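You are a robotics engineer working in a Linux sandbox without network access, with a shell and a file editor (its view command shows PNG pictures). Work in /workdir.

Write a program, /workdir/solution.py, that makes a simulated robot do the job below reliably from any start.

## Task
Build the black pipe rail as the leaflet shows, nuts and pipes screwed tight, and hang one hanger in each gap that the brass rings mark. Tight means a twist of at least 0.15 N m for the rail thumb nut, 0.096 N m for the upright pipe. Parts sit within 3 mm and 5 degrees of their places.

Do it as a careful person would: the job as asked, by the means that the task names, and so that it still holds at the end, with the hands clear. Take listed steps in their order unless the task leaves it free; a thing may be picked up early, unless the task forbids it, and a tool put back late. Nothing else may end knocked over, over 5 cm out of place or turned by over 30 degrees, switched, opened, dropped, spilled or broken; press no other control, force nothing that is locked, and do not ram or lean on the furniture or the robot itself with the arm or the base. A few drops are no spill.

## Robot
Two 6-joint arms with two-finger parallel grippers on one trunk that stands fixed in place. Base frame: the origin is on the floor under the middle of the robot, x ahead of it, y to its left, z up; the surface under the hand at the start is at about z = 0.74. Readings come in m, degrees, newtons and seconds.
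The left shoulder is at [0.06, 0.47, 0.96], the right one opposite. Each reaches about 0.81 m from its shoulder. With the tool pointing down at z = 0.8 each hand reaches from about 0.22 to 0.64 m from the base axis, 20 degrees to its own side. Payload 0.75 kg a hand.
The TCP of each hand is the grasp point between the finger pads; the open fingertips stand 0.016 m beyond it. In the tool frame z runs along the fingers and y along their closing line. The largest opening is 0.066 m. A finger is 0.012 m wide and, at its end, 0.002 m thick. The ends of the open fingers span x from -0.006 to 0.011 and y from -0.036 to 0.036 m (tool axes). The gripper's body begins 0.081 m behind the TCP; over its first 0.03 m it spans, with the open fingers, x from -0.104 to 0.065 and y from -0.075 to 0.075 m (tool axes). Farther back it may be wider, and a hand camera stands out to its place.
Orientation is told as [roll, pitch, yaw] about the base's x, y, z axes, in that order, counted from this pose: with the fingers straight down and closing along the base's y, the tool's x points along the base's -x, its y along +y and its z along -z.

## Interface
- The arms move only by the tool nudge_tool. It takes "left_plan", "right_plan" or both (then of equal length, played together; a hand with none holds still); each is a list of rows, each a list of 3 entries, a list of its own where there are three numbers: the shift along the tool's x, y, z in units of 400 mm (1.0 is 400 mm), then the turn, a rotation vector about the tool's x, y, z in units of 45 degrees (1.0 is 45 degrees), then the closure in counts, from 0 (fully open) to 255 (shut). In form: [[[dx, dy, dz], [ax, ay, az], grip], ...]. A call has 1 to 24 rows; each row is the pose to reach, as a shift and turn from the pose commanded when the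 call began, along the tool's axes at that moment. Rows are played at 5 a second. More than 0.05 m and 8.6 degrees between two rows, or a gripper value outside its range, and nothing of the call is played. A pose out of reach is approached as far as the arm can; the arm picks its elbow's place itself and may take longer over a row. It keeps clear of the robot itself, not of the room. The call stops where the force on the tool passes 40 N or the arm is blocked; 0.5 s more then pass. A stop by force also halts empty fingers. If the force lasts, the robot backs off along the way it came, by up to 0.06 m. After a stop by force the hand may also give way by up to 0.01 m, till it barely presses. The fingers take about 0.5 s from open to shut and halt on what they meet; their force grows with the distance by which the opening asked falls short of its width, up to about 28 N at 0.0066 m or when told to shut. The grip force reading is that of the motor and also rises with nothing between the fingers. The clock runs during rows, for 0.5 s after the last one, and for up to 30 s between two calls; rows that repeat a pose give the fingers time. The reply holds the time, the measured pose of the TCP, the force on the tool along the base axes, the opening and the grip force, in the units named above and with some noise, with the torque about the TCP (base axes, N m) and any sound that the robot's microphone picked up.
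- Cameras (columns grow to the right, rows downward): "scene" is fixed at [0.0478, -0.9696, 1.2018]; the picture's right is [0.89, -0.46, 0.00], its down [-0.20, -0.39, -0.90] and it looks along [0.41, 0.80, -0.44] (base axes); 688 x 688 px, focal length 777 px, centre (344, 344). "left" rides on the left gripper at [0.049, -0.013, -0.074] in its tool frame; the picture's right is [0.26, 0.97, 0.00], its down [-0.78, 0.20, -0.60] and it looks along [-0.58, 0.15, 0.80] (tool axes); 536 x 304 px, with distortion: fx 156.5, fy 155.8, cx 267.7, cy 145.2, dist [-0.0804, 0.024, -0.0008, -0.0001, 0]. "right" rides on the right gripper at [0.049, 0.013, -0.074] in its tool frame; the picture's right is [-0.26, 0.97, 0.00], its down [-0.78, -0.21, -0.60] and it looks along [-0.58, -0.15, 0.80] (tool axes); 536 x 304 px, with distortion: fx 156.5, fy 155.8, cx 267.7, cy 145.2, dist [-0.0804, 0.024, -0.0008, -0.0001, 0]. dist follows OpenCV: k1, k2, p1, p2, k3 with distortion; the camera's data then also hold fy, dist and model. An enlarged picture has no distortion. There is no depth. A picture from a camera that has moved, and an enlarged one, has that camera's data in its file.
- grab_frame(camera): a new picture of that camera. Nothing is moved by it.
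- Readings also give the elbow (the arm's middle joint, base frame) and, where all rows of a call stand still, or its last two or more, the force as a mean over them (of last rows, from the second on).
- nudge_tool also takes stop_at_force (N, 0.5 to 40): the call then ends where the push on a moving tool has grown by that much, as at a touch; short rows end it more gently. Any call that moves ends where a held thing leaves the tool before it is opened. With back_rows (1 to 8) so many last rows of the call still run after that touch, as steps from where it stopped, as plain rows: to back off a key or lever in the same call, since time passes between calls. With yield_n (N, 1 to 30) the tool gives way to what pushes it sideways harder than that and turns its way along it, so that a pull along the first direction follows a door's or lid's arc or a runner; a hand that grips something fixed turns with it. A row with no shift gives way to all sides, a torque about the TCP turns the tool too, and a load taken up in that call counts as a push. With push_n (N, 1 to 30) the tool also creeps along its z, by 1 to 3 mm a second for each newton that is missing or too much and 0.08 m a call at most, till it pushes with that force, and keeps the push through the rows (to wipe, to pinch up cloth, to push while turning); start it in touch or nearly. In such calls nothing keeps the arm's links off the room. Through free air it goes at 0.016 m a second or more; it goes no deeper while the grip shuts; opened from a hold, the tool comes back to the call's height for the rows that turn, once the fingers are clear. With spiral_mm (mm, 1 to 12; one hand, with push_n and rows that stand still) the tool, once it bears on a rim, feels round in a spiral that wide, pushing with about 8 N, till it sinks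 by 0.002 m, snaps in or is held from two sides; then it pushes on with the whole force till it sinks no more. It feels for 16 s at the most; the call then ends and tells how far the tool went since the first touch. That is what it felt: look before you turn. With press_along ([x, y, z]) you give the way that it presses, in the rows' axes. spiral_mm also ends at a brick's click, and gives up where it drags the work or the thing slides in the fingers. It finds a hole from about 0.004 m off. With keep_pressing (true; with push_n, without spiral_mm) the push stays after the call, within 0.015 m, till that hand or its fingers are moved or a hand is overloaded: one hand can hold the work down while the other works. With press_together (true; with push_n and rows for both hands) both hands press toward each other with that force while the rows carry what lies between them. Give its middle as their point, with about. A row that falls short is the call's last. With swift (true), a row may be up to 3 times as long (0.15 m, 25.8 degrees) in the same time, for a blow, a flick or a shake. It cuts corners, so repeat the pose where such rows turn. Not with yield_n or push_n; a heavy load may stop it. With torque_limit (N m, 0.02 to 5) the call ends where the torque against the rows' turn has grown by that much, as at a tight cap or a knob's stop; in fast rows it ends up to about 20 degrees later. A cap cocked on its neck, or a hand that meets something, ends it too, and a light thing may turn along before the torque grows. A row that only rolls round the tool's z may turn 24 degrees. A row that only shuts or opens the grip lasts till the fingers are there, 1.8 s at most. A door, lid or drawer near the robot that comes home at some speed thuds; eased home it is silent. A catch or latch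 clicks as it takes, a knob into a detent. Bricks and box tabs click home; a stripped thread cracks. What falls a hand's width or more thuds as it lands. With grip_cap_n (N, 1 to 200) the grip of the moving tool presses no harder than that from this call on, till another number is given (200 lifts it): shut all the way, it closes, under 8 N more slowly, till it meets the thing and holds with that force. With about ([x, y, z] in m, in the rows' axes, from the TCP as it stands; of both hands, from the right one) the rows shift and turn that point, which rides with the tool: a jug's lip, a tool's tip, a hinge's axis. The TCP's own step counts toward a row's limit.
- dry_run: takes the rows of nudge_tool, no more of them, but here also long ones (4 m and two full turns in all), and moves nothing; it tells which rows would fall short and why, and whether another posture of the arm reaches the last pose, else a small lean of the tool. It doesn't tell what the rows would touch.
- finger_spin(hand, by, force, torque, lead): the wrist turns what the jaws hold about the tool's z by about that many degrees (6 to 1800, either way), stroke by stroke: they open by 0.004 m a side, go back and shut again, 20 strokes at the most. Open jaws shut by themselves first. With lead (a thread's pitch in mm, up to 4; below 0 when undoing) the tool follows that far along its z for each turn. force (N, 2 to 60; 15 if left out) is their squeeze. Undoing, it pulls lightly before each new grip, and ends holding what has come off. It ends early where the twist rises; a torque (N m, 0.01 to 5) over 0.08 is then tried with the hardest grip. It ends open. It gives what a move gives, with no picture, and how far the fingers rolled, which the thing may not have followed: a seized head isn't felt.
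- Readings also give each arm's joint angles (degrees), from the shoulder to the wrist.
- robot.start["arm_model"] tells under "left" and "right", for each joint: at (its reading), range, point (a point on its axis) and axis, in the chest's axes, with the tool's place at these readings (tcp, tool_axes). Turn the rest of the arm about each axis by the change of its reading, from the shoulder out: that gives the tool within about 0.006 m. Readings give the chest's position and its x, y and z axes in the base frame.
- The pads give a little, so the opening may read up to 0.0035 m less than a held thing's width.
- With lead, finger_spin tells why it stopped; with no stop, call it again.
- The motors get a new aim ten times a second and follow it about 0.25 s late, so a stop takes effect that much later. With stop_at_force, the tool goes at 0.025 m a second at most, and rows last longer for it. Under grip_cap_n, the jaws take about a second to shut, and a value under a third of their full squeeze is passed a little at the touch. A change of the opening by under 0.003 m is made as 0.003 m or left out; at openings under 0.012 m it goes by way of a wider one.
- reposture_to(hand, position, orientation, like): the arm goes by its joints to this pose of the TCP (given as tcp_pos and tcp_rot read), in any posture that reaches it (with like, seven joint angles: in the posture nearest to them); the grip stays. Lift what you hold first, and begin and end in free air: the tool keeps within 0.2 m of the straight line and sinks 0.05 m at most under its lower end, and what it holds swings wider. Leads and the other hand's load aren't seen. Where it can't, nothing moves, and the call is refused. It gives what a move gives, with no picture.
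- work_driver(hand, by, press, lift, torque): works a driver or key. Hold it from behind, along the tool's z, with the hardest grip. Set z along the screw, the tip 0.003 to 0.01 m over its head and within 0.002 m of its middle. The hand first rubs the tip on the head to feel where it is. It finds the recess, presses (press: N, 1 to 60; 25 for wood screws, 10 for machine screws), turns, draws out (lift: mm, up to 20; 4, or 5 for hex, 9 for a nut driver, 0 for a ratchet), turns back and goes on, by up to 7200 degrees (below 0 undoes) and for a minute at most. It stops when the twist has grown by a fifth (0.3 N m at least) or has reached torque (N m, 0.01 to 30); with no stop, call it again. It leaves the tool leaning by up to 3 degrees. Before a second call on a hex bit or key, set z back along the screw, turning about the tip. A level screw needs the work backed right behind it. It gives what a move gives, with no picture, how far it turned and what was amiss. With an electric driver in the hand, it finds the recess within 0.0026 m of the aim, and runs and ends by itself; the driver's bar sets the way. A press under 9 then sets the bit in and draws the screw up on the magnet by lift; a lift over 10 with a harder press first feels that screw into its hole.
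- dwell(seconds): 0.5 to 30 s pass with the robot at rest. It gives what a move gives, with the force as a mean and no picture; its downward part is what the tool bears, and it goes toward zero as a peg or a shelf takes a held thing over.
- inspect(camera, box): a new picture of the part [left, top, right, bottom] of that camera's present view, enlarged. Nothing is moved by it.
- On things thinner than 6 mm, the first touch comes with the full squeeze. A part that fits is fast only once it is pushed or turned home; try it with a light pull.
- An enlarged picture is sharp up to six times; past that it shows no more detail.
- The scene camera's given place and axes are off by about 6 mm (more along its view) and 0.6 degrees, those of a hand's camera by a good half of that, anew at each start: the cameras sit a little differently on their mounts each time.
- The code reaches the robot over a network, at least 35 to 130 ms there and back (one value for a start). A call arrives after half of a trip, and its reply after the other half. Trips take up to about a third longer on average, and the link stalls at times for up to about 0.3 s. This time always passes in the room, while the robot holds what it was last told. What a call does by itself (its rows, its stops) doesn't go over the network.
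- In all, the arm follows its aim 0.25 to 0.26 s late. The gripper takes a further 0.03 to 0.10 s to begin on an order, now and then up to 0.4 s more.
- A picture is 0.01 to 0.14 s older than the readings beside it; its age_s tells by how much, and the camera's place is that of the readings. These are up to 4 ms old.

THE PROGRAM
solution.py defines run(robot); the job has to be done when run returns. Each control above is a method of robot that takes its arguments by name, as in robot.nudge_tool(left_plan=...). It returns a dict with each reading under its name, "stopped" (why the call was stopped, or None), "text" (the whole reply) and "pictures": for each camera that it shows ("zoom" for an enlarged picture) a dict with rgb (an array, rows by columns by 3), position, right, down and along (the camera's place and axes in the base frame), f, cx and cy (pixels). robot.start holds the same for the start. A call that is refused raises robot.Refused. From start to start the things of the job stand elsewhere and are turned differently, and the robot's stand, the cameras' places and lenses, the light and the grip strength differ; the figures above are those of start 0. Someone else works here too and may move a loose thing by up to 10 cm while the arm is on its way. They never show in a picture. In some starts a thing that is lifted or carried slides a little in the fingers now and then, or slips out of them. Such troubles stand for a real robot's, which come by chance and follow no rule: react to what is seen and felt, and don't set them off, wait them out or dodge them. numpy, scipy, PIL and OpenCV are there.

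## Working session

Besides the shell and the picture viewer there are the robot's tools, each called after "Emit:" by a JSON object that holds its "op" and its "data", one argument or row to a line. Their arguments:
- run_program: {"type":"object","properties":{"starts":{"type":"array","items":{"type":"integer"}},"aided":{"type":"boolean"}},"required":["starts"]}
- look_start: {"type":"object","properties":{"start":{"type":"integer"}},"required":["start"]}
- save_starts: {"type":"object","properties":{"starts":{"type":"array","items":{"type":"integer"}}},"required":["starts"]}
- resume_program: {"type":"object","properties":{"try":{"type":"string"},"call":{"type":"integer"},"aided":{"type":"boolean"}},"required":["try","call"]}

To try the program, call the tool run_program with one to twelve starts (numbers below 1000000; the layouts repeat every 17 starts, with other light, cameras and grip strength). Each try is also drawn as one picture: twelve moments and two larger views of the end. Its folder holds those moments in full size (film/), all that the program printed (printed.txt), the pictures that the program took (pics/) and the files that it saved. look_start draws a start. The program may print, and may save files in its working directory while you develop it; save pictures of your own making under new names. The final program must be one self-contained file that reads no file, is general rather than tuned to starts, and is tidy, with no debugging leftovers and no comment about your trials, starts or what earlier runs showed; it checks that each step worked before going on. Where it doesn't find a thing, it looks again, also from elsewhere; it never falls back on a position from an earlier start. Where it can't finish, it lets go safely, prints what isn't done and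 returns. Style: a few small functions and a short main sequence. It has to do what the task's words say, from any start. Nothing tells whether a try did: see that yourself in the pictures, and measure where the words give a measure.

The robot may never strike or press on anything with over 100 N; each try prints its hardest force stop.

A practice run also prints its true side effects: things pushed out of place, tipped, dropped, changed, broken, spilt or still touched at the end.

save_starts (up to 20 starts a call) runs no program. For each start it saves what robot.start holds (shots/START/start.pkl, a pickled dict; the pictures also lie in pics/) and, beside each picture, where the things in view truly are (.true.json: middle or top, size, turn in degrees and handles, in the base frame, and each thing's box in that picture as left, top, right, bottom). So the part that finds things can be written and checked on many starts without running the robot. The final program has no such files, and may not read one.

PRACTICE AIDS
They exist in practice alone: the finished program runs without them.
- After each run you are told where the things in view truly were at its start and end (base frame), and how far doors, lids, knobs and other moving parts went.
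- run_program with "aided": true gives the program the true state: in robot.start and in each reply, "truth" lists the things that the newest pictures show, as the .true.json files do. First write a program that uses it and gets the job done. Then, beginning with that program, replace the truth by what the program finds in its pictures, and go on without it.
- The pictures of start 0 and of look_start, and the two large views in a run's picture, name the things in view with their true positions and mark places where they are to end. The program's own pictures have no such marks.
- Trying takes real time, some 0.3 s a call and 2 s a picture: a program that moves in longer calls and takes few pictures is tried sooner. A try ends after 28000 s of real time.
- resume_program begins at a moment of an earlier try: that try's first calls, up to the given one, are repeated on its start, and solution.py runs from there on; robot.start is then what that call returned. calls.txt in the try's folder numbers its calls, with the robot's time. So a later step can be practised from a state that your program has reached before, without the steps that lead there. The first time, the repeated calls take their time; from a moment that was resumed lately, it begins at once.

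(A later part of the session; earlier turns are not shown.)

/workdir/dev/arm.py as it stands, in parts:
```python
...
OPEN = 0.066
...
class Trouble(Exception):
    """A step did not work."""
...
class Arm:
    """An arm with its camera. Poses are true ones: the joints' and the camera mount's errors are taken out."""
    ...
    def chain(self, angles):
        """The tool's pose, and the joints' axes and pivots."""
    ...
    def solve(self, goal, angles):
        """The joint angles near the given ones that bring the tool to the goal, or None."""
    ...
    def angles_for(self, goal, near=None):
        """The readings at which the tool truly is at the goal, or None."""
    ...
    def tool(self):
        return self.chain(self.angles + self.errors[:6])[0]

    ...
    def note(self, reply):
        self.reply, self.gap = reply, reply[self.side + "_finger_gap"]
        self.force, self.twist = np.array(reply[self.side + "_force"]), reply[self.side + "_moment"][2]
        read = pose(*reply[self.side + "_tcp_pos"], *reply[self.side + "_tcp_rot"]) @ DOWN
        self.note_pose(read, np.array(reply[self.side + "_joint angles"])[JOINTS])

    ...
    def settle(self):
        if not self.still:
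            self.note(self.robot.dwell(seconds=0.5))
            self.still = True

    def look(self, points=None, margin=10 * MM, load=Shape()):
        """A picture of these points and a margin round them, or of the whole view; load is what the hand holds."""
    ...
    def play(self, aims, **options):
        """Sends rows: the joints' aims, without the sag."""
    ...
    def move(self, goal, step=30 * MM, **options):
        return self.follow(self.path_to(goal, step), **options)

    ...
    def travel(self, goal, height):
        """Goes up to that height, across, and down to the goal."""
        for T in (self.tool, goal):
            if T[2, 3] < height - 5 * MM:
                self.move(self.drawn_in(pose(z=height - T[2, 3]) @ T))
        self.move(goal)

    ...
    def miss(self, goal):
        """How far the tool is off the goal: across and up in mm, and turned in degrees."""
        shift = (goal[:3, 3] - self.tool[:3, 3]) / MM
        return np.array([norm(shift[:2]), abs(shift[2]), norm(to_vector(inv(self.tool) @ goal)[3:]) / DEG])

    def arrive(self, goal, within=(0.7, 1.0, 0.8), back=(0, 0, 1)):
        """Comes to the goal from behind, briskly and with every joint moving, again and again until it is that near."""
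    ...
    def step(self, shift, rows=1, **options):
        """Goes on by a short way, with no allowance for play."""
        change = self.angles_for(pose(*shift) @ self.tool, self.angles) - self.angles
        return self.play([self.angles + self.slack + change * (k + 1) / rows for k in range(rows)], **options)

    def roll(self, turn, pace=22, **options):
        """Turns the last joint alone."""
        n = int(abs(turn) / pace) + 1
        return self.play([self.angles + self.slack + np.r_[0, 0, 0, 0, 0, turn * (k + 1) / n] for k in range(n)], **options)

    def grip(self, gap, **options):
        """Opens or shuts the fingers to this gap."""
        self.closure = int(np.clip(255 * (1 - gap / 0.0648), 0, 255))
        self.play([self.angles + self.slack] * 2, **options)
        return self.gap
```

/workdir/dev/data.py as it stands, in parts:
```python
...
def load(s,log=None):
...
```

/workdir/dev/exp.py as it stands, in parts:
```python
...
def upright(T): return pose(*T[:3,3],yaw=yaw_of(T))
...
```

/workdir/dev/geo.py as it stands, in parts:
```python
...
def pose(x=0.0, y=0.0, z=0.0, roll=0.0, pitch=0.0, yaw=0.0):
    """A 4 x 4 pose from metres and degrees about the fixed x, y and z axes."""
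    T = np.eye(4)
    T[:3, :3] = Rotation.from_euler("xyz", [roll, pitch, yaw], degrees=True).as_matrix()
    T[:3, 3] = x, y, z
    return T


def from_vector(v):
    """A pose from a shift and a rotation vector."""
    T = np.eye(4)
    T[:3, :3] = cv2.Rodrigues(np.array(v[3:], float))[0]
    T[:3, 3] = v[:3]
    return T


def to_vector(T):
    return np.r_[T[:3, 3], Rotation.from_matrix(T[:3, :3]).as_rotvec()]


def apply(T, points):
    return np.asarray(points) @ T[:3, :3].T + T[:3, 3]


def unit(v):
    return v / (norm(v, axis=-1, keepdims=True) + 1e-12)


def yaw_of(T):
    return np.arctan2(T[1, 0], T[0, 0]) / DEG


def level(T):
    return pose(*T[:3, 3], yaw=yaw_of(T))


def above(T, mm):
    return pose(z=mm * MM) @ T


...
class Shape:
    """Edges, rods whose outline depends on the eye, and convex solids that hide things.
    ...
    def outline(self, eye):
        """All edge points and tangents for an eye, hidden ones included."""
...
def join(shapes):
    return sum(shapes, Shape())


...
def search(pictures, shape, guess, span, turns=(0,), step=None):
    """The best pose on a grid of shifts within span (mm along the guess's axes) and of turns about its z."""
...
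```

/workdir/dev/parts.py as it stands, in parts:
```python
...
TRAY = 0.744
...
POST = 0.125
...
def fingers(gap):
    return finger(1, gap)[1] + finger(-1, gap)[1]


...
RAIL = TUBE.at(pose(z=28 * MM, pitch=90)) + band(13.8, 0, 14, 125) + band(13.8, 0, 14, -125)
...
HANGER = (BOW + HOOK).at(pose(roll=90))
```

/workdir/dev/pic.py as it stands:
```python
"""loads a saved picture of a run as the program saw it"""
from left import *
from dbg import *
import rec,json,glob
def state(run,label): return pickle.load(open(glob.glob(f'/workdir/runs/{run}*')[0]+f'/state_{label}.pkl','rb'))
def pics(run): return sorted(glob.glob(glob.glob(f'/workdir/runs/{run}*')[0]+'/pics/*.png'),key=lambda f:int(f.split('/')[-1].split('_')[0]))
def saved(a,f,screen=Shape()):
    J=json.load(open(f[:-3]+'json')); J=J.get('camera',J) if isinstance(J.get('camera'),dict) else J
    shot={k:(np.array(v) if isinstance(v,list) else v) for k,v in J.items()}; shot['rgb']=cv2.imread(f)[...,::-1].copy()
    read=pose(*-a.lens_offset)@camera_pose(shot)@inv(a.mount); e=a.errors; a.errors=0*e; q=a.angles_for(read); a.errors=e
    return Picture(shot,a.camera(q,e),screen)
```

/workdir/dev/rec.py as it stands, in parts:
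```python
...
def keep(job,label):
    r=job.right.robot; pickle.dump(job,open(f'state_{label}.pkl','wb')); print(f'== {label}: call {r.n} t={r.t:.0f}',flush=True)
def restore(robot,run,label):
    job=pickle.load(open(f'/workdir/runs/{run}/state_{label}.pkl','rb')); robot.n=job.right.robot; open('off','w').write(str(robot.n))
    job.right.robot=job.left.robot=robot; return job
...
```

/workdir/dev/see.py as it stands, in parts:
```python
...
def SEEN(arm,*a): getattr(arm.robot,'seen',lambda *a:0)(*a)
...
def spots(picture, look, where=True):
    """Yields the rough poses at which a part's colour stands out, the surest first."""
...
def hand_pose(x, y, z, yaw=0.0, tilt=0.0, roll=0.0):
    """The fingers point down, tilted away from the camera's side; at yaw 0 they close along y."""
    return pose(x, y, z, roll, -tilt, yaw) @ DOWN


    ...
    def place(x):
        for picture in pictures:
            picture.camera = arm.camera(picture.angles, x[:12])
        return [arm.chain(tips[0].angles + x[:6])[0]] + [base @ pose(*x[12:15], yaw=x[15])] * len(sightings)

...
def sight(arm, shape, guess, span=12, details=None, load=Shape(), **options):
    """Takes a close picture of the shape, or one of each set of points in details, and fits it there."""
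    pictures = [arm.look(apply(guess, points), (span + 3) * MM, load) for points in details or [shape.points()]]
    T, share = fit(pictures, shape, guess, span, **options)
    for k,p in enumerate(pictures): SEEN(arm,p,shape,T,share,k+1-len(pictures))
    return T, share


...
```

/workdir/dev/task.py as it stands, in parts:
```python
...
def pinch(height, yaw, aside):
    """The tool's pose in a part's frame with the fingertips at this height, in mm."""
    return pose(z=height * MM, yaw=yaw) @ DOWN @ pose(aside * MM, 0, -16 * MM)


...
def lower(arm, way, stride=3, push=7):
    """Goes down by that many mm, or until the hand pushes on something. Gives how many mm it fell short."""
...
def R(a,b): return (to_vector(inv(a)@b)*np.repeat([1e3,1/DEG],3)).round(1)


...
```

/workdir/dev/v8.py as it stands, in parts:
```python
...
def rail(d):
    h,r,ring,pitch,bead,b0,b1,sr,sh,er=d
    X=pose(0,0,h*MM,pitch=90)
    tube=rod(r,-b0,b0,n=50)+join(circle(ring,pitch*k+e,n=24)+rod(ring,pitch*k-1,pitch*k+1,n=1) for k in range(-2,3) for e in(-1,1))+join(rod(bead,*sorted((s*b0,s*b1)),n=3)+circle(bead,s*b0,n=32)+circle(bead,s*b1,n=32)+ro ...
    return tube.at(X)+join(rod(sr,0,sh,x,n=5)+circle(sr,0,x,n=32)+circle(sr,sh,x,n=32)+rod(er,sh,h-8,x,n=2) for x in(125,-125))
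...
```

View /workdir/tmp/a.png

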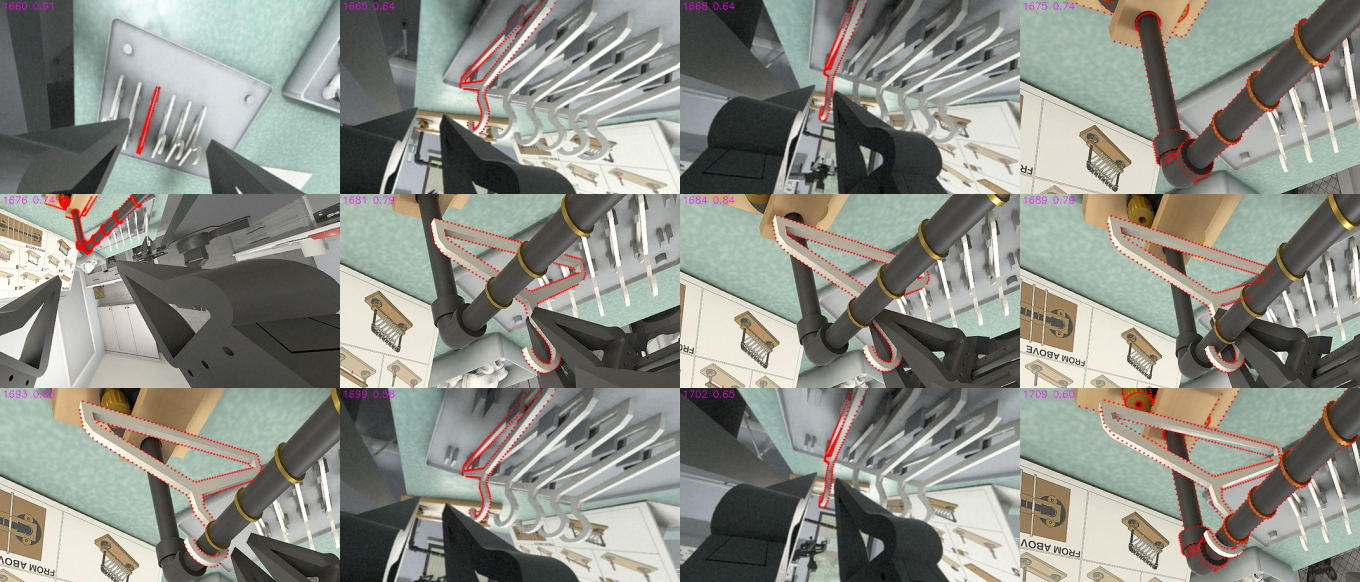

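```bash
cd /workdir/dev
cat > t33.py <<'E'
from pic import *
import sys
run=sys.argv[1]; side=sys.argv[2]; lo,hi=int(sys.argv[3]),int(sys.argv[4])
L=pickle.load(open(glob.glob(f'/workdir/runs/{run}*')[0]+'/log.pkl','rb')); job=state(*sys.argv[5:7]); a=getattr(job,side); a.note(L[0][2]); off=int(open(glob.glob(f'/workdir/runs/{run}*')[0]+'/off').read())
a=getattr(state(*sys.argv[5:7]),side); a.note(L[0][2])
q=a.angles+a.slack-a.sag(a.angles); C=a.chain(q)[0]
for n,(name,kw,r,tag) in enumerate(L[1:],off+1):
    if side+'_tcp_pos' not in r or name=='inspect': continue
    b=a.angles.copy(); a.note(r); rows=kw.get(side+'_plan')
    q0=q
    if rows:
        C=C@from_vector(np.r_[np.array(rows[-1][0])*.4,np.array(rows[-1][1])*45*DEG]); q=a.solve(C,a.angles)
    if lo<=n<=hi and (rows or abs(a.angles-b).max()>.02): print(n,len(rows or []),'q',a.angles.round(0),'dcmd',(q-q0).round(1),'lead',(q-a.angles).round(2))
print(a.sag(a.angles))
E
python t33.py 034 left 1657 1727 033 free | cut -c1-170
```

```text
1657 1 q [ 37.   4. 107.  52.  48. -88.] dcmd [-0.  -1.5 -2.6 -2.6  2.1  3.9] lead [ 0.18 -1.77 -1.36 -0.68 -0.23  1.13]
1658 11 q [ 40.  12.  83.  -7.  88. -53.] dcmd [  3.6   8.6 -24.4 -59.1  40.4  34.7] lead [ 0.56 -0.37 -1.49 -0.57  0.33  0.56]
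1659 0 q [ 40.  12.  83.  -7.  88. -53.] dcmd [0. 0. 0. 0. 0. 0.] lead [ 0.53 -0.4  -1.39 -0.28  0.17  0.54]
1661 2 q [ 40.  12.  83.  -7.  88. -53.] dcmd [ 0.  0. -0. -0.  0.  0.] lead [ 0.44 -0.46 -1.17 -0.2   0.43  0.46]
1662 14 q [  31.  -14.  142.   63.   48. -113.] dcmd [ -9.5 -26.9  61.   70.7 -41.4 -60.7] lead [ 0.71 -1.57  0.16  0.28 -0.65  0.36]
1663 3 q [  31.    2.  149.   84.   42. -143.] dcmd [  0.   17.1   6.5  21.5  -4.9 -29.7] lead [ 0.38 -0.29  0.09  0.32 -0.03 -0.07]
1664 0 q [  31.    2.  149.   85.   42. -143.] dcmd [0. 0. 0. 0. 0. 0.] lead [ 0.44 -0.45 -0.03 -0.13 -0.04  0.21]
1666 3 q [  29.   16.  137.   84.   43. -146.] dcmd [ -2.3  14.  -13.   -0.7   1.5  -2.7] lead [-0.29 -0.19 -1.11 -0.19  0.51  0.05]
1667 0 q [  29.   16.  137.   84.   43. -146.] dcmd [0. 0. 0. 0. 0. 0.] lead [-0.28 -0.33 -0.94 -0.07  0.45  0.02]
1669 6 q [  34.   23.  133.   93.   41. -151.] dcmd [ 5.4  6.7 -4.1  9.4 -2.6 -5.2] lead [ 0.39 -0.59 -1.01 -0.14 -0.07  0.42]
1670 1 q [  34.   22.  133.   93.   41. -151.] dcmd [ 0.4 -1.4  0.4 -0.1 -0.2  0.7] lead [ 0.44 -1.72 -0.42 -0.05  0.    0.59]
1671 2 q [  35.   22.  133.   93.   41. -151.] dcmd [ 0. -0. -0. -0. -0.  0.] lead [ 0.32 -1.65 -0.45 -0.32 -0.08  0.53]
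1672 6 q [  35.   15.  133.   85.   40. -140.] dcmd [-0.  -7.7 -0.7 -8.6 -0.3 11.6] lead [ 0.33 -1.61 -1.1  -0.58  0.17  1.1 ]
1673 0 q [  35.   15.  133.   85.   40. -139.] dcmd [0. 0. 0. 0. 0. 0.] lead [ 0.33 -1.56 -1.03 -0.54  0.08  0.98]
1674 0 q [  35.   15.  133.   85.   40. -139.] dcmd [0. 0. 0. 0. 0. 0.] lead [ 0.35 -1.57 -0.91 -0.32  0.01  0.82]
1677 4 q [  34.   -1.  127.   63.   46. -109.] dcmd [  0.  -15.9  -5.9 -22.3   5.2  30.6] lead [ 0.57 -1.71 -1.2  -0.56  0.04  0.93]
1678 10 q [ 59.  41.  59.   5.  29. -14.] dcmd [ 24.3  43.6 -68.2 -58.  -17.1  94.6] lead [ 0.57 -0.65 -1.74 -0.82 -0.19  1.13]
1679 1 q [ 59.  43.  61.   6.  24. -15.] dcmd [ 0.1  1.7  2.9  0.7 -4.4 -0.9] lead [ 0.62 -0.38 -0.78 -0.7  -0.09  0.44]
1680 0 q [ 59.  43.  61.   6.  24. -15.] dcmd [0. 0. 0. 0. 0. 0.] lead [ 0.65 -0.5  -0.74 -0.96 -0.13  0.71]
1682 3 q [ 59.  48.  54.   5.  28. -13.] dcmd [ 0.3  5.5 -9.4 -1.4  3.9  2.3] lead [ 0.62 -0.29 -2.22 -1.1   0.45  1.32]
1683 0 q [ 59.  48.  53.   5.  28. -13.] dcmd [0. 0. 0. 0. 0. 0.] lead [ 0.62 -0.38 -2.02 -1.08  0.34  1.31]
1685 3 q [ 59.  52.  46.   3.  31. -11.] dcmd [ 0.1  3.8 -7.8 -1.1  3.4  1.5] lead [ 0.54 -0.37 -2.08 -0.25  0.14  0.4 ]
1686 3 q [ 60.  57.  37.   3.  34. -11.] dcmd [ 0.   4.9 -7.7  0.2  2.5 -0.1] lead [ 0.32 -0.71 -1.23 -0.18 -0.42  0.24]
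1687 2 q [ 60.  59.  35.   3.  34. -11.] dcmd [-0.3  2.1 -1.2 -0.1 -0.8 -0. ] lead [-0.08 -0.14 -0.34 -0.48 -0.58  0.17]
1688 0 q [ 60.  59.  35.   3.  34. -11.] dcmd [0. 0. 0. 0. 0. 0.] lead [-0.05 -0.16 -0.34 -0.7  -0.48  0.42]
1690 2 q [ 60.  59.  35.   3.  34. -11.] dcmd [-0.  0. -0.  0.  0. -0.] lead [-0.06 -0.23 -0.2  -0.56 -0.54  0.17]
1691 6 q [ 59.  46.  56.   4.  26. -12.] dcmd [ -0.3 -15.3  21.5   2.   -7.1  -2.3] lead [-0.2  -2.52 -0.37  0.15  0.05 -0.45]
1692 0 q [ 59.  46.  57.   4.  26. -12.] dcmd [0. 0. 0. 0. 0. 0.] lead [-0.15 -2.32 -0.75  0.09  0.13 -0.34]
1694 2 q [ 59.  46.  57.   4.  26. -12.] dcmd [-0. -0.  0.  0. -0. -0.] lead [-0.14 -2.27 -0.82  0.07  0.15 -0.32]
1695 1 q [ 59.  45.  56.   4.  28. -12.] dcmd [ 0.  -0.9 -1.2 -0.7  1.8  1. ] lead [-0.06 -2.29 -1.53 -0.63  0.29  0.68]
1696 13 q [  28.   -9.  137.   62.   49. -115.] dcmd [ -31.7  -52.6   82.3   59.    21.7 -103.4] lead [-0.03 -1.15 -0.05  0.58  0.19 -0.37]
1697 3 q [  27.    6.  143.   79.   44. -141.] dcmd [  0.5  15.7   5.3  17.   -5.3 -25.1] lead [ 0.95 -0.34 -0.37  0.25 -0.11  0.57]
1698 0 q [  27.    6.  143.   80.   44. -141.] dcmd [0. 0. 0. 0. 0. 0.] lead [ 0.85 -0.42 -0.38 -0.04  0.05  0.57]
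1700 3 q [  26.   19.  130.   79.   45. -142.] dcmd [ -1.2  13.2 -13.4  -1.1   0.8   0.2] lead [ 0.43 -0.57 -1.27 -0.37  0.02  1.49]
1701 0 q [  26.   20.  130.   79.   45. -141.] dcmd [0. 0. 0. 0. 0. 0.] lead [ 0.4  -0.79 -1.03 -0.23 -0.03  1.09]
1703 5 q [  32.   25.  126.   86.   42. -144.] dcmd [ 5.2  6.  -3.7  7.4 -3.2 -3.9] lead [ 0.5  -0.67 -0.85  0.34  0.08 -0.29]
1704 1 q [  32.   25.  126.   87.   42. -146.] dcmd [-0.4 -1.4  0.6  0.6  0.3 -1.4] lead [ 0.09 -2.04 -0.25 -0.46  0.12  0.67]
1705 2 q [  32.   25.  126.   87.   42. -146.] dcmd [ 0.  0. -0.  0.  0. -0.] lead [ 0.04 -1.96 -0.33 -0.58  0.16  0.87]
1706 6 q [  32.   18.  126.   79.   42. -136.] dcmd [ 0.1 -7.  -0.7 -7.5  0.5 10.3] lead [ 0.2  -1.71 -1.03 -0.2   0.18  0.55]
1707 0 q [  32.   18.  126.   79.   43. -136.] dcmd [0. 0. 0. 0. 0. 0.] lead [ 0.18 -1.7  -1.03 -0.32 -0.02  0.67]
1708 0 q [  32.   18.  126.   79.   43. -136.] dcmd [0. 0. 0. 0. 0. 0.] lead [ 0.19 -1.67 -0.97 -0.24 -0.04  0.56]
1711 4 q [  32.    3.  121.   61.   49. -109.] dcmd [  0.2 -14.6  -5.5 -18.6   5.9  26.6] lead [ 0.54 -1.67 -0.98 -0.08 -0.08  0.39]
1712 10 q [62. 41. 60. -0. 28. -8.] dcmd [ 30.6  39.1 -62.  -62.2 -20.6 101.7] lead [ 0.6  -0.29 -1.86 -1.62 -0.58  1.7 ]
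1713 1 q [62. 44. 60. -2. 24. -6.] dcmd [ 0.1  2.   2.8 -1.4 -4.6  1.4] lead [ 0.61 -0.81  0.21 -1.05 -0.89  0.91]
1714 0 q [62. 44. 60. -2. 24. -6.] dcmd [0. 0. 0. 0. 0. 0.] lead [ 0.54 -0.89  0.25 -0.8  -0.82  0.76]
1716 3 q [62. 48. 55. -0. 26. -7.] dcmd [-0.5  4.9 -7.7  2.7  3.4 -1.7] lead [ 0.08 -0.51 -1.93  0.15  0.53 -0.32]
1717 0 q [62. 48. 55. -0. 26. -7.] dcmd [0. 0. 0. 0. 0. 0.] lead [ 0.09 -0.57 -1.77  0.13  0.43 -0.3 ]
1719 4 q [62. 52. 45. -0. 32. -7.] dcmd [-0.   3.8 -8.9  0.   4.7  0. ] lead [ 0.07 -0.76 -1.3   0.09 -0.2  -0.19]
1720 3 q [62. 57. 39. -1. 33. -6.] dcmd [ 0.1  4.8 -7.2 -0.5  2.   0.8] lead [ 0.13 -0.32 -2.04  0.05  0.39 -0.12]
1721 2 q [62. 58. 36. -0. 34. -7.] dcmd [ 0.   2.1 -2.4  0.2  0.4 -0.5] lead [ 0.27  0.15 -1.57 -0.44  0.3   0.14]
1722 0 q [62. 58. 36. -0. 34. -7.] dcmd [0. 0. 0. 0. 0. 0.] lead [ 0.24  0.08 -1.46 -0.26  0.26 -0.08]
1724 2 q [62. 59. 35. -1. 34. -6.] dcmd [ 0.  0. -0. -0.  0.  0.] lead [ 0.15 -0.22 -1.08  0.18  0.12 -0.31]
1725 6 q [62. 45. 57.  0. 26. -7.] dcmd [ -0.2 -15.2  21.4   0.9  -7.1  -1. ] lead [ 0.03 -2.29 -0.92  0.06  0.49 -0.36]
1726 0 q [62. 45. 57.  0. 26. -7.] dcmd [0. 0. 0. 0. 0. 0.] lead [ 0.04 -2.16 -1.07  0.04  0.52 -0.34]
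[0.   1.81 0.65 0.   0.   0.  ]
```

```bash
cd /workdir; cat > solution.py <<'E'
import sys; sys.path.insert(0,'/workdir/dev')
from exp import wrap, say
from rec import keep, restore, rebuilt
from left import *
@wrap
def run(robot):
    job=restore(robot,'033_start119','free'); job.right.note(robot.start); job.left.note(robot.start)
    a=job.left; B=job.across@job.base; a.grip(.01)
    d=B[:3,:3]@np.array([0,-.66,-.75]); n=B[:3,:3]@np.array([0,-.75,.66]); u=B[:3,0]
    def e(p): w=(a.tool[:3,3]-p)*1e3; return '%.0f:%.1f,%.1f'%(w@d,w@n,w@u)
    for x in(.081,-.048):
      S=B@hand_pose(x,.035,.235,-90,52)
      def begin():
        a.move(pose(*-d*.03)@S); a.move(S,6*MM); a.step(d*.003); return a.tool
      for stride,rows in((3,1),(1.5,1),(6,1),(6,4)):
        T=begin(); out=[]
        for k in range(int(24/stride)):
            a.step(d*stride*MM,rows); out.append(e(T[:3,3]))
        print('open',stride,rows,' '.join(out))
      for stride in(3,6):
        T=begin(); out=[]
        for k in range(int(24/stride)):
            a.step(T[:3,3]+d*stride*MM*(k+1)-a.tool[:3,3]); out.append(e(T[:3,3]))
        print('closed',stride,' '.join(out))
      out=[]
      for L in(10,15,20,25,30,20,20):
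        T=begin(); a.step(d*L*MM,2); out.append(e(T[:3,3]))
      print('fast',' '.join(out))
      T=begin(); out=[]
      for k in (1,1,1,-1,-1,-1,.5,.5,-.5,-.5):
        a.play([a.angles+a.slack+np.r_[0,0,0,0,k,0]]); out.append(e(T[:3,3]))
      print('J5',' '.join(out))
E
```

```text
(no output)
```

Emit:
{"op": "resume_program", "data": {
  "try": "033_start119",
  "call": 1656
}}

```text
start 119: the program ran to its end; ended at 2528 s after 207 calls; force stops 0; side effects: none; picture: runs/035_start119/film.png
truly, at the start (base frame, m): oak base middle [0.408, -0.157, 0.761], turned -91.0 degrees; pipe flange middle [0.372, -0.4, 0.752], turned -90.0 degrees; brass collar middle [0.436, -0.395, 0.754], turned 93.0 degrees; pipe flange middle [0.372, -0.492, 0.752], turned -90.0 degrees; brass collar middle [0.47, -0.459, 0.754], turned -47.0 degrees; oak brace middle [0.42, -0.564, 0.763], turned 0.0 degrees; top rail middle [0.38, 0.282, 0.763], turned 164.0 degrees; small hanger middle [0.298, 0.15, 0.796], turned -4.0 degrees; small hanger middle [0.332, 0.148, 0.796], turned -4.0 degrees; small hanger middle [0.366, 0.146, 0.796], turned -4.0 degrees; small hanger middle [0.4, 0.143, 0.796], turned -4.0 degrees; small hanger middle [0.434, 0.141, 0.796], turned -4.0 degrees; small hanger middle [0.468, 0.138, 0.796], turned -4.0 degrees; rail thumb nut middle [0.295, -0.381, 0.754], turned -90.0 degrees; rail thumb nut middle [0.275, -0.273, 0.75], turned 144.0 degrees; upright pipe middle [0.535, -0.4, 0.819], turned -90.0 degrees
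truly, at the end (base frame, m): oak base middle [0.373, -0.207, 0.761], turned -153.0 degrees; pipe flange middle [0.484, -0.149, 0.77], turned 27.0 degrees; brass collar middle [0.485, -0.149, 0.789], turned 119.0 degrees; pipe flange middle [0.261, -0.263, 0.77], turned 27.0 degrees; brass collar middle [0.261, -0.264, 0.789], turned -5.0 degrees; oak brace middle [0.373, -0.208, 0.804], turned 27.0 degrees; top rail middle [0.373, -0.206, 0.924], turned -153.0 degrees; small hanger middle [0.298, 0.15, 0.796], turned -4.0 degrees; small hanger middle [0.332, 0.148, 0.796], turned -4.0 degrees; small hanger middle [0.366, 0.146, 0.796], turned -4.0 degrees; small hanger middle [0.4, 0.143, 0.796], turned -4.0 degrees; small hanger middle [0.434, 0.141, 0.796], turned -4.0 degrees; small hanger middle [0.468, 0.138, 0.796], turned -4.0 degrees; rail thumb nut middle [0.249, -0.239, 0.777], turned 165.0 degrees; rail thumb nut middle [0.471, -0.124, 0.777], turned -53.0 degrees; upright pipe middle [0.484, -0.149, 0.842], turned -62.0 degrees
J5 0:-2.3,0.1 1:-5.9,1.4 1:-8.1,1.1 1:-6.0,1.3 0:-2.9,0.7 -1:1.1,-1.1 -0:0.4,-0.7 0:-0.8,0.0 0:-1.1,0.1 -0:1.5,-0.7
```

```bash
cd /workdir; cat runs/035_start119/out.txt
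```

```text
open 3 1 3:-0.1,-0.3 5:0.6,-0.2 9:0.3,0.1 12:0.4,-0.2 15:1.5,-0.3 18:1.4,-0.3 20:1.7,-0.2 24:1.2,-0.6
open 1.5 1 1:0.1,-0.0 3:0.5,0.2 5:0.7,0.6 6:-0.3,0.3 8:0.7,0.5 9:0.3,0.5 11:0.8,0.5 12:0.2,0.9 13:0.7,0.8 13:0.5,0.8 16:0.4,0.7 17:-0.1,1.2 19:-0.1,1.1 21:-0.6,1.0 22:-0.3,1.4 23:-0.2,1.3
open 6 1 6:-1.0,0.3 12:-0.1,0.7 17:0.3,1.1 23:0.6,1.4
open 6 4 6:0.7,-0.7 11:2.0,-0.5 18:2.1,-0.6 23:2.1,-0.5
closed 3 3:0.3,-0.0 6:0.7,0.3 10:-0.2,0.4 11:-0.1,0.1 15:0.2,-0.2 19:0.1,-0.2 21:0.7,-0.1 24:-0.7,-0.4
closed 6 7:0.2,0.8 11:-0.2,1.4 18:0.1,2.9 23:1.0,3.2
fast 10:-0.3,0.6 14:-0.4,0.1 20:0.3,0.4 25:-0.3,1.8 29:0.5,2.2 19:0.4,0.3 19:-0.1,3.9
J5 1:-1.7,-0.7 1:-5.4,-0.2 2:-9.8,-2.1 2:-6.7,-1.1 2:-4.2,-0.8 1:-0.1,0.2 0:1.7,0.7 1:0.0,-1.3 1:0.0,-0.5 1:1.0,-0.4
open 3 1 3:-0.2,0.7 6:-1.7,0.6 9:-1.4,0.4 12:-0.4,-0.1 15:-0.9,-0.4 17:-1.4,0.3 21:-1.9,-0.1 23:-1.0,0.1
open 1.5 1 1:-0.4,-0.3 2:-0.8,-0.4 5:-0.2,-0.9 6:-0.4,-1.0 8:0.0,-1.4 8:0.1,-1.5 11:-0.4,-1.7 11:-0.5,-2.0 13:-0.0,-2.4 14:-0.8,-2.5 15:-0.3,-2.9 18:-0.3,-2.9 19:-0.3,-3.3 21:-0.4,-3.5 22:-0.1,-3.7 23:0.2,-3.7
open 6 1 6:-0.6,-0.2 11:-0.2,-0.1 17:-0.2,-0.5 23:-0.1,-0.4
open 6 4 6:0.8,-0.6 12:0.7,-1.5 18:0.8,-1.7 24:1.0,-2.0
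closed 3 4:-1.7,-0.4 5:0.3,-1.1 9:-1.4,-1.3 12:0.5,-0.1 14:0.9,0.3 18:-0.9,0.0 20:0.8,-0.1 25:-0.1,0.1
closed 6 6:0.2,-0.2 12:0.5,-0.3 18:0.2,0.2 24:0.6,-0.5
fast 10:-0.2,-1.3 15:-0.5,-2.1 20:0.8,-2.1 25:-0.7,-2.8 29:0.2,-4.0 20:-0.8,0.0 19:-0.7,0.1
J5 0:-2.3,0.1 1:-5.9,1.4 1:-8.1,1.1 1:-6.0,1.3 0:-2.9,0.7 -1:1.1,-1.1 -0:0.4,-0.7 0:-0.8,0.0 0:-1.1,0.1 -0:1.5,-0.7
```

```bash
cd /workdir/dev
python - <<'E'
def sub(f,a,b,n=1):
    s=open(f).read(); assert a in s,(f,a); open(f,'w').write(s.replace(a,b,n))
sub('arm.py','''    def roll(self''','''    def trace(self, goals):
        """Steps through the poses, each time making up for the last miss. Tells whether it kept to them."""
        for k, goal in enumerate(goals):
            angles = self.angles_for(goal, self.angles)
            if angles is None or self.play([angles + self.slack]) or k > 2 and self.miss(goal)[:2].max() > 6:
                return False
            print(' %.1f,%.1f'%tuple(self.miss(goal)[:2]),end='')
        return True

    def roll(self''')
E
cat > left.py <<'E'
from task import *

# ---------------------------------------------------------------- the left hand's work, watched by the right camera

LOOKOUTS = [(0.38, 0.22, -90), (0.44, 0.30, -90), (0.34, 0.14, -90), (0.36, 0.24, 0), (0.46, 0.16, 0)]
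RAIL_PLACE = pose(z=143 * MM)
GAPS = 0.081, 0.048, 0.016, -0.016, -0.048, -0.081
THROAT = [(-42, 61), (-36, 62), (-30, 63), (-24, 65), (-18, 67.5), (-13, 71), (-8, 75.3), (-4, 79.7), (-1, 84.5), (0, 89)]
HIGH = 1.0


def backed(tool, mm):
    return tool @ pose(z=-mm * MM)


def find_rail(arm):
    for x, y, yaw in LOOKOUTS:
        arm.travel(hand_pose(x, y, 1.02, yaw, -5), 1.02)
        for guess in spots(arm.look(), LOOKS["rail"], (AREA[..., 0] > 0.24) & (AREA[..., 1] > 0)):
            T, share = sight(arm, RAIL, guess, 20, turns=(-2, 0, 2))
            print('rail',(T[:3,3]*1e3).round(1),'%.1f %.2f'%(yaw_of(T),share))
            if share > 0.45:
                return T
    raise Trouble("the rail is not to be seen")


def find_hanger(arm):
    """The first of the hangers that stand in the row."""
    for x, y, yaw in LOOKOUTS:
        arm.travel(hand_pose(x, y, 1.02, yaw, -5), 1.02)
        middle = pose(0.39, 0.15, TRAY, yaw=90)
        picture = arm.look(apply(middle, [(0.14 * i, 0.2 * j, 0) for i in (1, -1) for j in (1, -1)]))
        T, share = fit([picture], HANGER, search([picture], HANGER, middle, (160, 220, 0), range(-9, 10, 3), 1.5), 4)
        row = [fit([picture], HANGER, T @ pose(y=0.034 * k), 8, spread=(5, 3, 1, 1, 0.5, 1)) for k in range(5, -1, -1)]
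        print('row',(T[:3,3]*1e3).round(1),'%.2f'%share,np.round([s for _,s in row],2)); SEEN(arm,picture,HANGER,T,share)
        if share > 0.52:
            return next((other for other, share in row if share > 0.47), T)
    raise Trouble("no hanger is to be seen")


def take_left(arm, T, hand, width):
    """Closes in along the fingers, grips and lifts. Gives the part's pose in the hand."""
    arm.move(backed(T @ hand, 32), 10 * MM)
    if not arm.trace([backed(T @ hand, mm) for mm in (25, 18, 12, 6, 0)]):
        raise Trouble("the left hand is held up")
    arm.grip(0)
    held = inv(arm.tool) @ T
    arm.move(above(arm.tool, 40), 8 * MM); print('  lifted',arm.gap,arm.force)
    if abs(arm.gap / MM - width) > 3:
        raise Trouble("the left hand is empty")
    return held


def fetch_rail(job):
    arm, T = job.left, find_rail(job.left)
    hand = pose(0.018, 0, 0.028, roll=-55) @ DOWN @ pose(z=-7 * MM)
    arm.grip(0.027)
    arm.travel(backed(level(T) @ hand, 45), HIGH)
    T0=T
    T, share = sight(arm, RAIL, T, 8, spread=(2, 3, 3, 1, 0.5, 1)); print('  near',R(T0,T),'%.2f'%share)
    if share < 0.4:
        raise Trouble("the rail is no longer where it was")
    return take_left(arm, T, hand, 16.5)


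def fetch_hanger(job):
    arm, T = job.left, find_hanger(job.left)
    hands = [hand_pose(-3 * MM, 0, 56 * MM, 180, tilt) @ pose(-3 * MM, 0, -16 * MM) for tilt in (54, 48, 42)]
    hand = next((hand for hand in hands if arm.angles_for(T @ hand @ pose(yaw=-4)) is not None), hands[-1])
    arm.grip(0.018)
    for aside, span, spread in (pose(0.02, 0.06, 0.03), 8, (5, 2, 2, 1, 0.5, 1)), (pose(), 3, (0.5, 2, 1, 1, 0.3, 1)):
        arm.travel(backed(T @ aside @ hand, 45), 0.85 + 3 * aside[2, 3])
        T0=T
        T, share = sight(arm, HANGER, T, span, spread=spread); print('  side',R(T0,T),'%.2f'%share)
        if share < 0.4:
            raise Trouble("the hanger is no longer where it was")
    return take_left(arm, T, hand, 4.5)


def ends_of(shape, lowest):
    points = shape.points()
    return [points[(end * points[:, 0] > 0.08) & (points[:, 2] > lowest)] for end in (1, -1)]


def watch_from(job, x, azimuth, tilt, details):
    """Aims the right camera at the rail's place, x along it, and learns the base's pose from there."""
    view = job.base @ hand_pose(0, 0, 0, azimuth, tilt)
    eye = apply(job.base, (x, 0, 0.157)) - 0.26 * view[:3, :3] @ unit(np.array([-0.18, 0, 1]))
    view[:3, 3] += eye - (view @ job.right.mount)[:3, 3]
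    job.right.travel(view, HIGH)
    T, share = sight(job.right, job.built, job.base, 8, details, spread=(3, 3, 2, 0.02, 0.02, 0.5))
    print('  watch',R(job.base,T),'%.2f'%share)
    if share < 0.4:
        raise Trouble("the base is not where it was")
    job.base = level(T)


def watched(job, shape, held, spread, details=None):
    """Where the part truly sits in the left hand."""
    job.left.settle()
    hand = inv(job.across) @ job.left.tool
    screen = (fingers(job.left.gap).at(hand) + job.built.at(job.base)).at(inv(job.right.tool))
    T, share = sight(job.right, shape, hand @ held, 8, details, screen, turns=np.arange(-8, 9), spread=spread,
                     pivot=hand @ pose(z=10 * MM, roll=90))
    print('  watched',R(hand@held,T),'%.2f'%share,'at',R(job.base,T))
    if share < 0.4:
        raise Trouble("the part is not in the left hand")
    return inv(hand) @ T


def left_goal(job, place, held):
    return job.across @ job.base @ place @ inv(held)


def off_place(job, place, held):
    """The held part's pose as seen from its place."""
    return inv(job.across @ job.base @ place) @ job.left.tool @ held


def let_go_left(arm, gap):
    arm.grip(gap)
    arm.move(backed(arm.tool, 55), 10 * MM)


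def fit_rail(job):
    arm, held = job.left, fetch_rail(job)
    view = (3, 3, 2, 1, 3, 3), ends_of(RAIL, -1)
    watch_from(job, 0, 80, 25, ends_of(job.built, 0.1))
    for _ in range(4):
        arm.travel(left_goal(job, above(RAIL_PLACE, 38), held), HIGH)
        held = watched(job, RAIL, held, *view)
        arm.arrive(left_goal(job, above(RAIL_PLACE, 19), held), (0.8, 2.5, 0.4))
        held = watched(job, RAIL, held, *view)
        lower(arm, off_place(job, RAIL_PLACE, held)[2, 3] / MM - 1, push=10)
        held = watched(job, RAIL, held, *view)
        if apply(off_place(job, RAIL_PLACE, held), [(POST, 0, 0), (-POST, 0, 0)])[:, 2].max() < 6 * MM:
            let_go_left(arm, 0.05)
            job.built += RAIL.at(RAIL_PLACE)
            return
        arm.move(above(arm.tool, 25), 8 * MM)
    raise Trouble("the rail does not go onto the pipes")


def straighten_rail(job):
    """The rail can jam aslant on the pipes; a pinch at an elbow sets it upright."""
    arm = job.right
    for _ in range(4):
        watch_from(job, 0, 80, 25, ends_of(job.built, 0.03))
        T, share = sight(arm, RAIL, job.base @ RAIL_PLACE, 4, ends_of(RAIL, -1), spread=(1, 1, 2, 8, 1, 0.5))
        off = to_vector(inv(job.base @ RAIL_PLACE) @ T); print('rail sits',R(job.base@RAIL_PLACE,T),'%.2f'%share)
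        if share > 0.4 and abs(off[2]) < 2.5 * MM and abs(off[3]) < 3 * DEG:
            return
        hold = job.base @ pose(-0.119) @ RAIL_PLACE @ pinch(21, 0, -3)
        arm.grip(0.05)
        arm.travel(above(hold, 30), HIGH)
        arm.arrive(hold)
        arm.grip(0)
        arm.grip(OPEN)
        arm.move(above(arm.tool, 50))
    raise Trouble("the rail does not stand upright")


def hooked(x, ahead, up):
    """A hanger's place at x along the rail, with the rail's middle at these mm of its outline."""
    return RAIL_PLACE @ pose(x, 0, 28 * MM, yaw=90) @ pose(-ahead * MM, 0, -up * MM)


def hang(job, x):
    arm, held, spread = job.left, fetch_hanger(job), (4, 4, 1, 1, 1, 4)
    points = job.built.points()
    watch_from(job, x, 40, 50, [points[(points[:, 2] > 0.1) & (points[:, 0] > x - 0.05)]])
    path = [hooked(x + rail[0] * MM / 5, *rail) for rail in THROAT]
    for _ in range(4):
        arm.travel(left_goal(job, hooked(x - 0.012, -54, 57), held), 0.96)
        held = watched(job, HANGER, held, spread)
        arm.trace([left_goal(job, place, held) for place in path[:4]])
        held = watched(job, HANGER, held, spread)
        arm.trace([left_goal(job, place, held) for place in path[4:]])
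        held = watched(job, HANGER, held, spread)
        if norm(apply(inv(off_place(job, RAIL_PLACE, held)), (x, 0, 28 * MM))[::2] - (0, 0.088)) < 5 * MM:
            break
        arm.trace([left_goal(job, place, held) for place in path[-3::-1]])
    else:
        raise Trouble("the hanger does not go over the rail")
    let_go_left(arm, 0.018)
    arm.robot.dwell(seconds=2)
    T, share = sight(job.right, HANGER, job.base @ hooked(x, 0, 91), 8, load=job.built.at(inv(job.right.tool) @ job.base))
    print('hung',R(job.base@hooked(x,0,91),T),'%.2f'%share)
    if share < 0.4:
        raise Trouble("the hanger does not hang")
    job.built += Shape(solids=HANGER.at(inv(job.base) @ T).solids)
E
cat > ../solution.py <<'E'
import sys; sys.path.insert(0,'/workdir/dev')
from exp import wrap, say
from rec import keep, restore, rebuilt
from left import *
@wrap
def run(robot):
    job=restore(robot,'030_start119','cal'); job.right.note(robot.start); job.left.note(robot.start)
    fit_rail(job); straighten_rail(job); keep(job,'rail')
    for x in GAPS:
        hang(job,x); keep(job,'h%d'%(x*1e3))
    straighten_rail(job)
    a=job.right; hold = job.base @ pose(-0.119) @ RAIL_PLACE @ pinch(21, 0, -3); a.grip(.05); a.travel(above(hold,30),1); a.arrive(hold); a.grip(0)
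    for k in range(5): a.step(job.base[:3,1]*.002)
    print(R(hold,a.tool)); a.grip(OPEN); a.move(above(a.tool,50))
    straighten_rail(job); keep(job,'end')
E
```

```text
(no output)
```

Emit:
{"op": "resume_program", "data": {
  "try": "030_start119",
  "call": 1607
}}

```text
start 119: the program ran to its end; ended at 2386 s after 109 calls; force stops 0; side effects: rail hanger0 is still touched; rail hanger0 does not stay where it was left; picture: runs/036_start119/film.png
truly, at the start (base frame, m): oak base middle [0.408, -0.157, 0.761], turned -91.0 degrees; pipe flange middle [0.372, -0.4, 0.752], turned -90.0 degrees; brass collar middle [0.436, -0.395, 0.754], turned 93.0 degrees; pipe flange middle [0.372, -0.492, 0.752], turned -90.0 degrees; brass collar middle [0.47, -0.459, 0.754], turned -47.0 degrees; oak brace middle [0.42, -0.564, 0.763], turned 0.0 degrees; top rail middle [0.38, 0.282, 0.763], turned 164.0 degrees; small hanger middle [0.298, 0.15, 0.796], turned -4.0 degrees; small hanger middle [0.332, 0.148, 0.796], turned -4.0 degrees; small hanger middle [0.366, 0.146, 0.796], turned -4.0 degrees; small hanger middle [0.4, 0.143, 0.796], turned -4.0 degrees; small hanger middle [0.434, 0.141, 0.796], turned -4.0 degrees; small hanger middle [0.468, 0.138, 0.796], turned -4.0 degrees; rail thumb nut middle [0.295, -0.381, 0.754], turned -90.0 degrees; rail thumb nut middle [0.275, -0.273, 0.75], turned 144.0 degrees; upright pipe middle [0.535, -0.4, 0.819], turned -90.0 degrees
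truly, at the end (base frame, m): oak base middle [0.373, -0.207, 0.761], turned -153.0 degrees; pipe flange middle [0.484, -0.149, 0.77], turned 27.0 degrees; brass collar middle [0.485, -0.149, 0.789], turned 119.0 degrees; pipe flange middle [0.261, -0.263, 0.77], turned 27.0 degrees; brass collar middle [0.261, -0.264, 0.789], turned -5.0 degrees; oak brace middle [0.373, -0.208, 0.804], turned 27.0 degrees; top rail middle [0.373, -0.206, 0.924], turned -153.0 degrees; small hanger middle [0.411, -0.122, 0.931], turned 27.0 degrees; small hanger middle [0.333, 0.148, 0.796], turned -4.0 degrees; small hanger middle [0.366, 0.145, 0.796], turned -4.0 degrees; small hanger middle [0.4, 0.143, 0.796], turned -4.0 degrees; small hanger middle [0.434, 0.141, 0.796], turned -4.0 degrees; small hanger middle [0.468, 0.138, 0.796], turned -4.0 degrees; rail thumb nut middle [0.249, -0.239, 0.777], turned 165.0 degrees; rail thumb nut middle [0.471, -0.125, 0.777], turned -53.0 degrees; upright pipe middle [0.484, -0.149, 0.842], turned -62.0 degrees
EXC watched:107 < hang:175 < run:10 Trouble('the part is not in the left hand')
```

```bash
cd /workdir; cat runs/036_start119/out.txt | cut -c1-190
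```

```text
rail [375.9 278.7 742.6] -16.0 0.61
  near [ 1.7 -1.  -0.3 -0.1 -0.1  0.1] 0.55
 2.9,1.0 2.0,0.0 0.5,0.2 0.8,0.6 1.7,0.7  lifted 0.016 [  7.7  -1.1 -10.4]
  watch [-0.1 -0.3 -0.6  0.   0.  -0.3] 0.74
  watched [ 0.2  1.1  0.7 -0.5 -0.  -0.2] 0.79 at [ -2.6  -3.1 179.7  -0.7   0.4  -0.2]
  watched [-0.1  0.1 -0.1 -0.9  0.1 -0.1] 0.79 at [  0.6  -0.4 162.8  -0.8   0.1   0.1]
  lower 18.8 left -1.0 [ 1.6 -6.3  0.7]
  watched [-0.4  1.   0.7  1.2  0.2 -0.3] 0.81 at [  0.7   0.3 143.4   0.1   0.4   0.2]
  watch [ 0.7  0.4 -0.7  0.   0.   0. ] 0.68
rail sits [ 0.2 -0.3  0.5  0.2  0.2  0.1] 0.81
== rail: call 1664 t=2327
row [360.9 143.1 745.5] 0.92 [0.1  0.13 0.31 0.62 0.71 0.88]
  side [ 2.3 -0.9  0.1 -0.2 -0.1  0.1] 0.60
  side [-3.  -1.  -0.3  0.2 -0.   0.2] 0.60
 1.1,0.2 1.3,0.7 0.3,0.1 1.0,0.5 0.2,0.2  lifted 0.0042 [ 3.7 -2.1 -6.7]
  watch [0.5 0.2 0.3 0.  0.  0.1] 0.80
  watched [ 2.3 -0.7 -1.  -0.3 -0.  -0.2] 0.70 at [ 70.6  53.1 117.7  -1.3  -0.   89.6]
 3.5,6.6 0.2,0.3 0.4,0.4 1.5,0.3  watched [-0.3  0.1 -0.  -0.1  0.2 -0.2] 0.79 at [ 78.7  23.6 106.   -0.7  -0.7  89.8]
 1.2,1.0 0.4,0.1 0.6,0.2 1.3,4.3 3.9,6.0  watched [-0.1  0.1  0.1  0.1 -0.1 -0.1] 0.84 at [76.9 -2.6 89.1 -0.5  0.2 89.6]
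 5.4,2.7 2.0,12.6 1.9,14.0  watched [ 0.9 -0.  -1.1 -0.  -6.1  0.1] 0.26 at [ 71.5  56.2 117.4   4.3  -4.5  90.2]
EXC watched:107 < hang:175 < run:10 Trouble('the part is not in the left hand')
```

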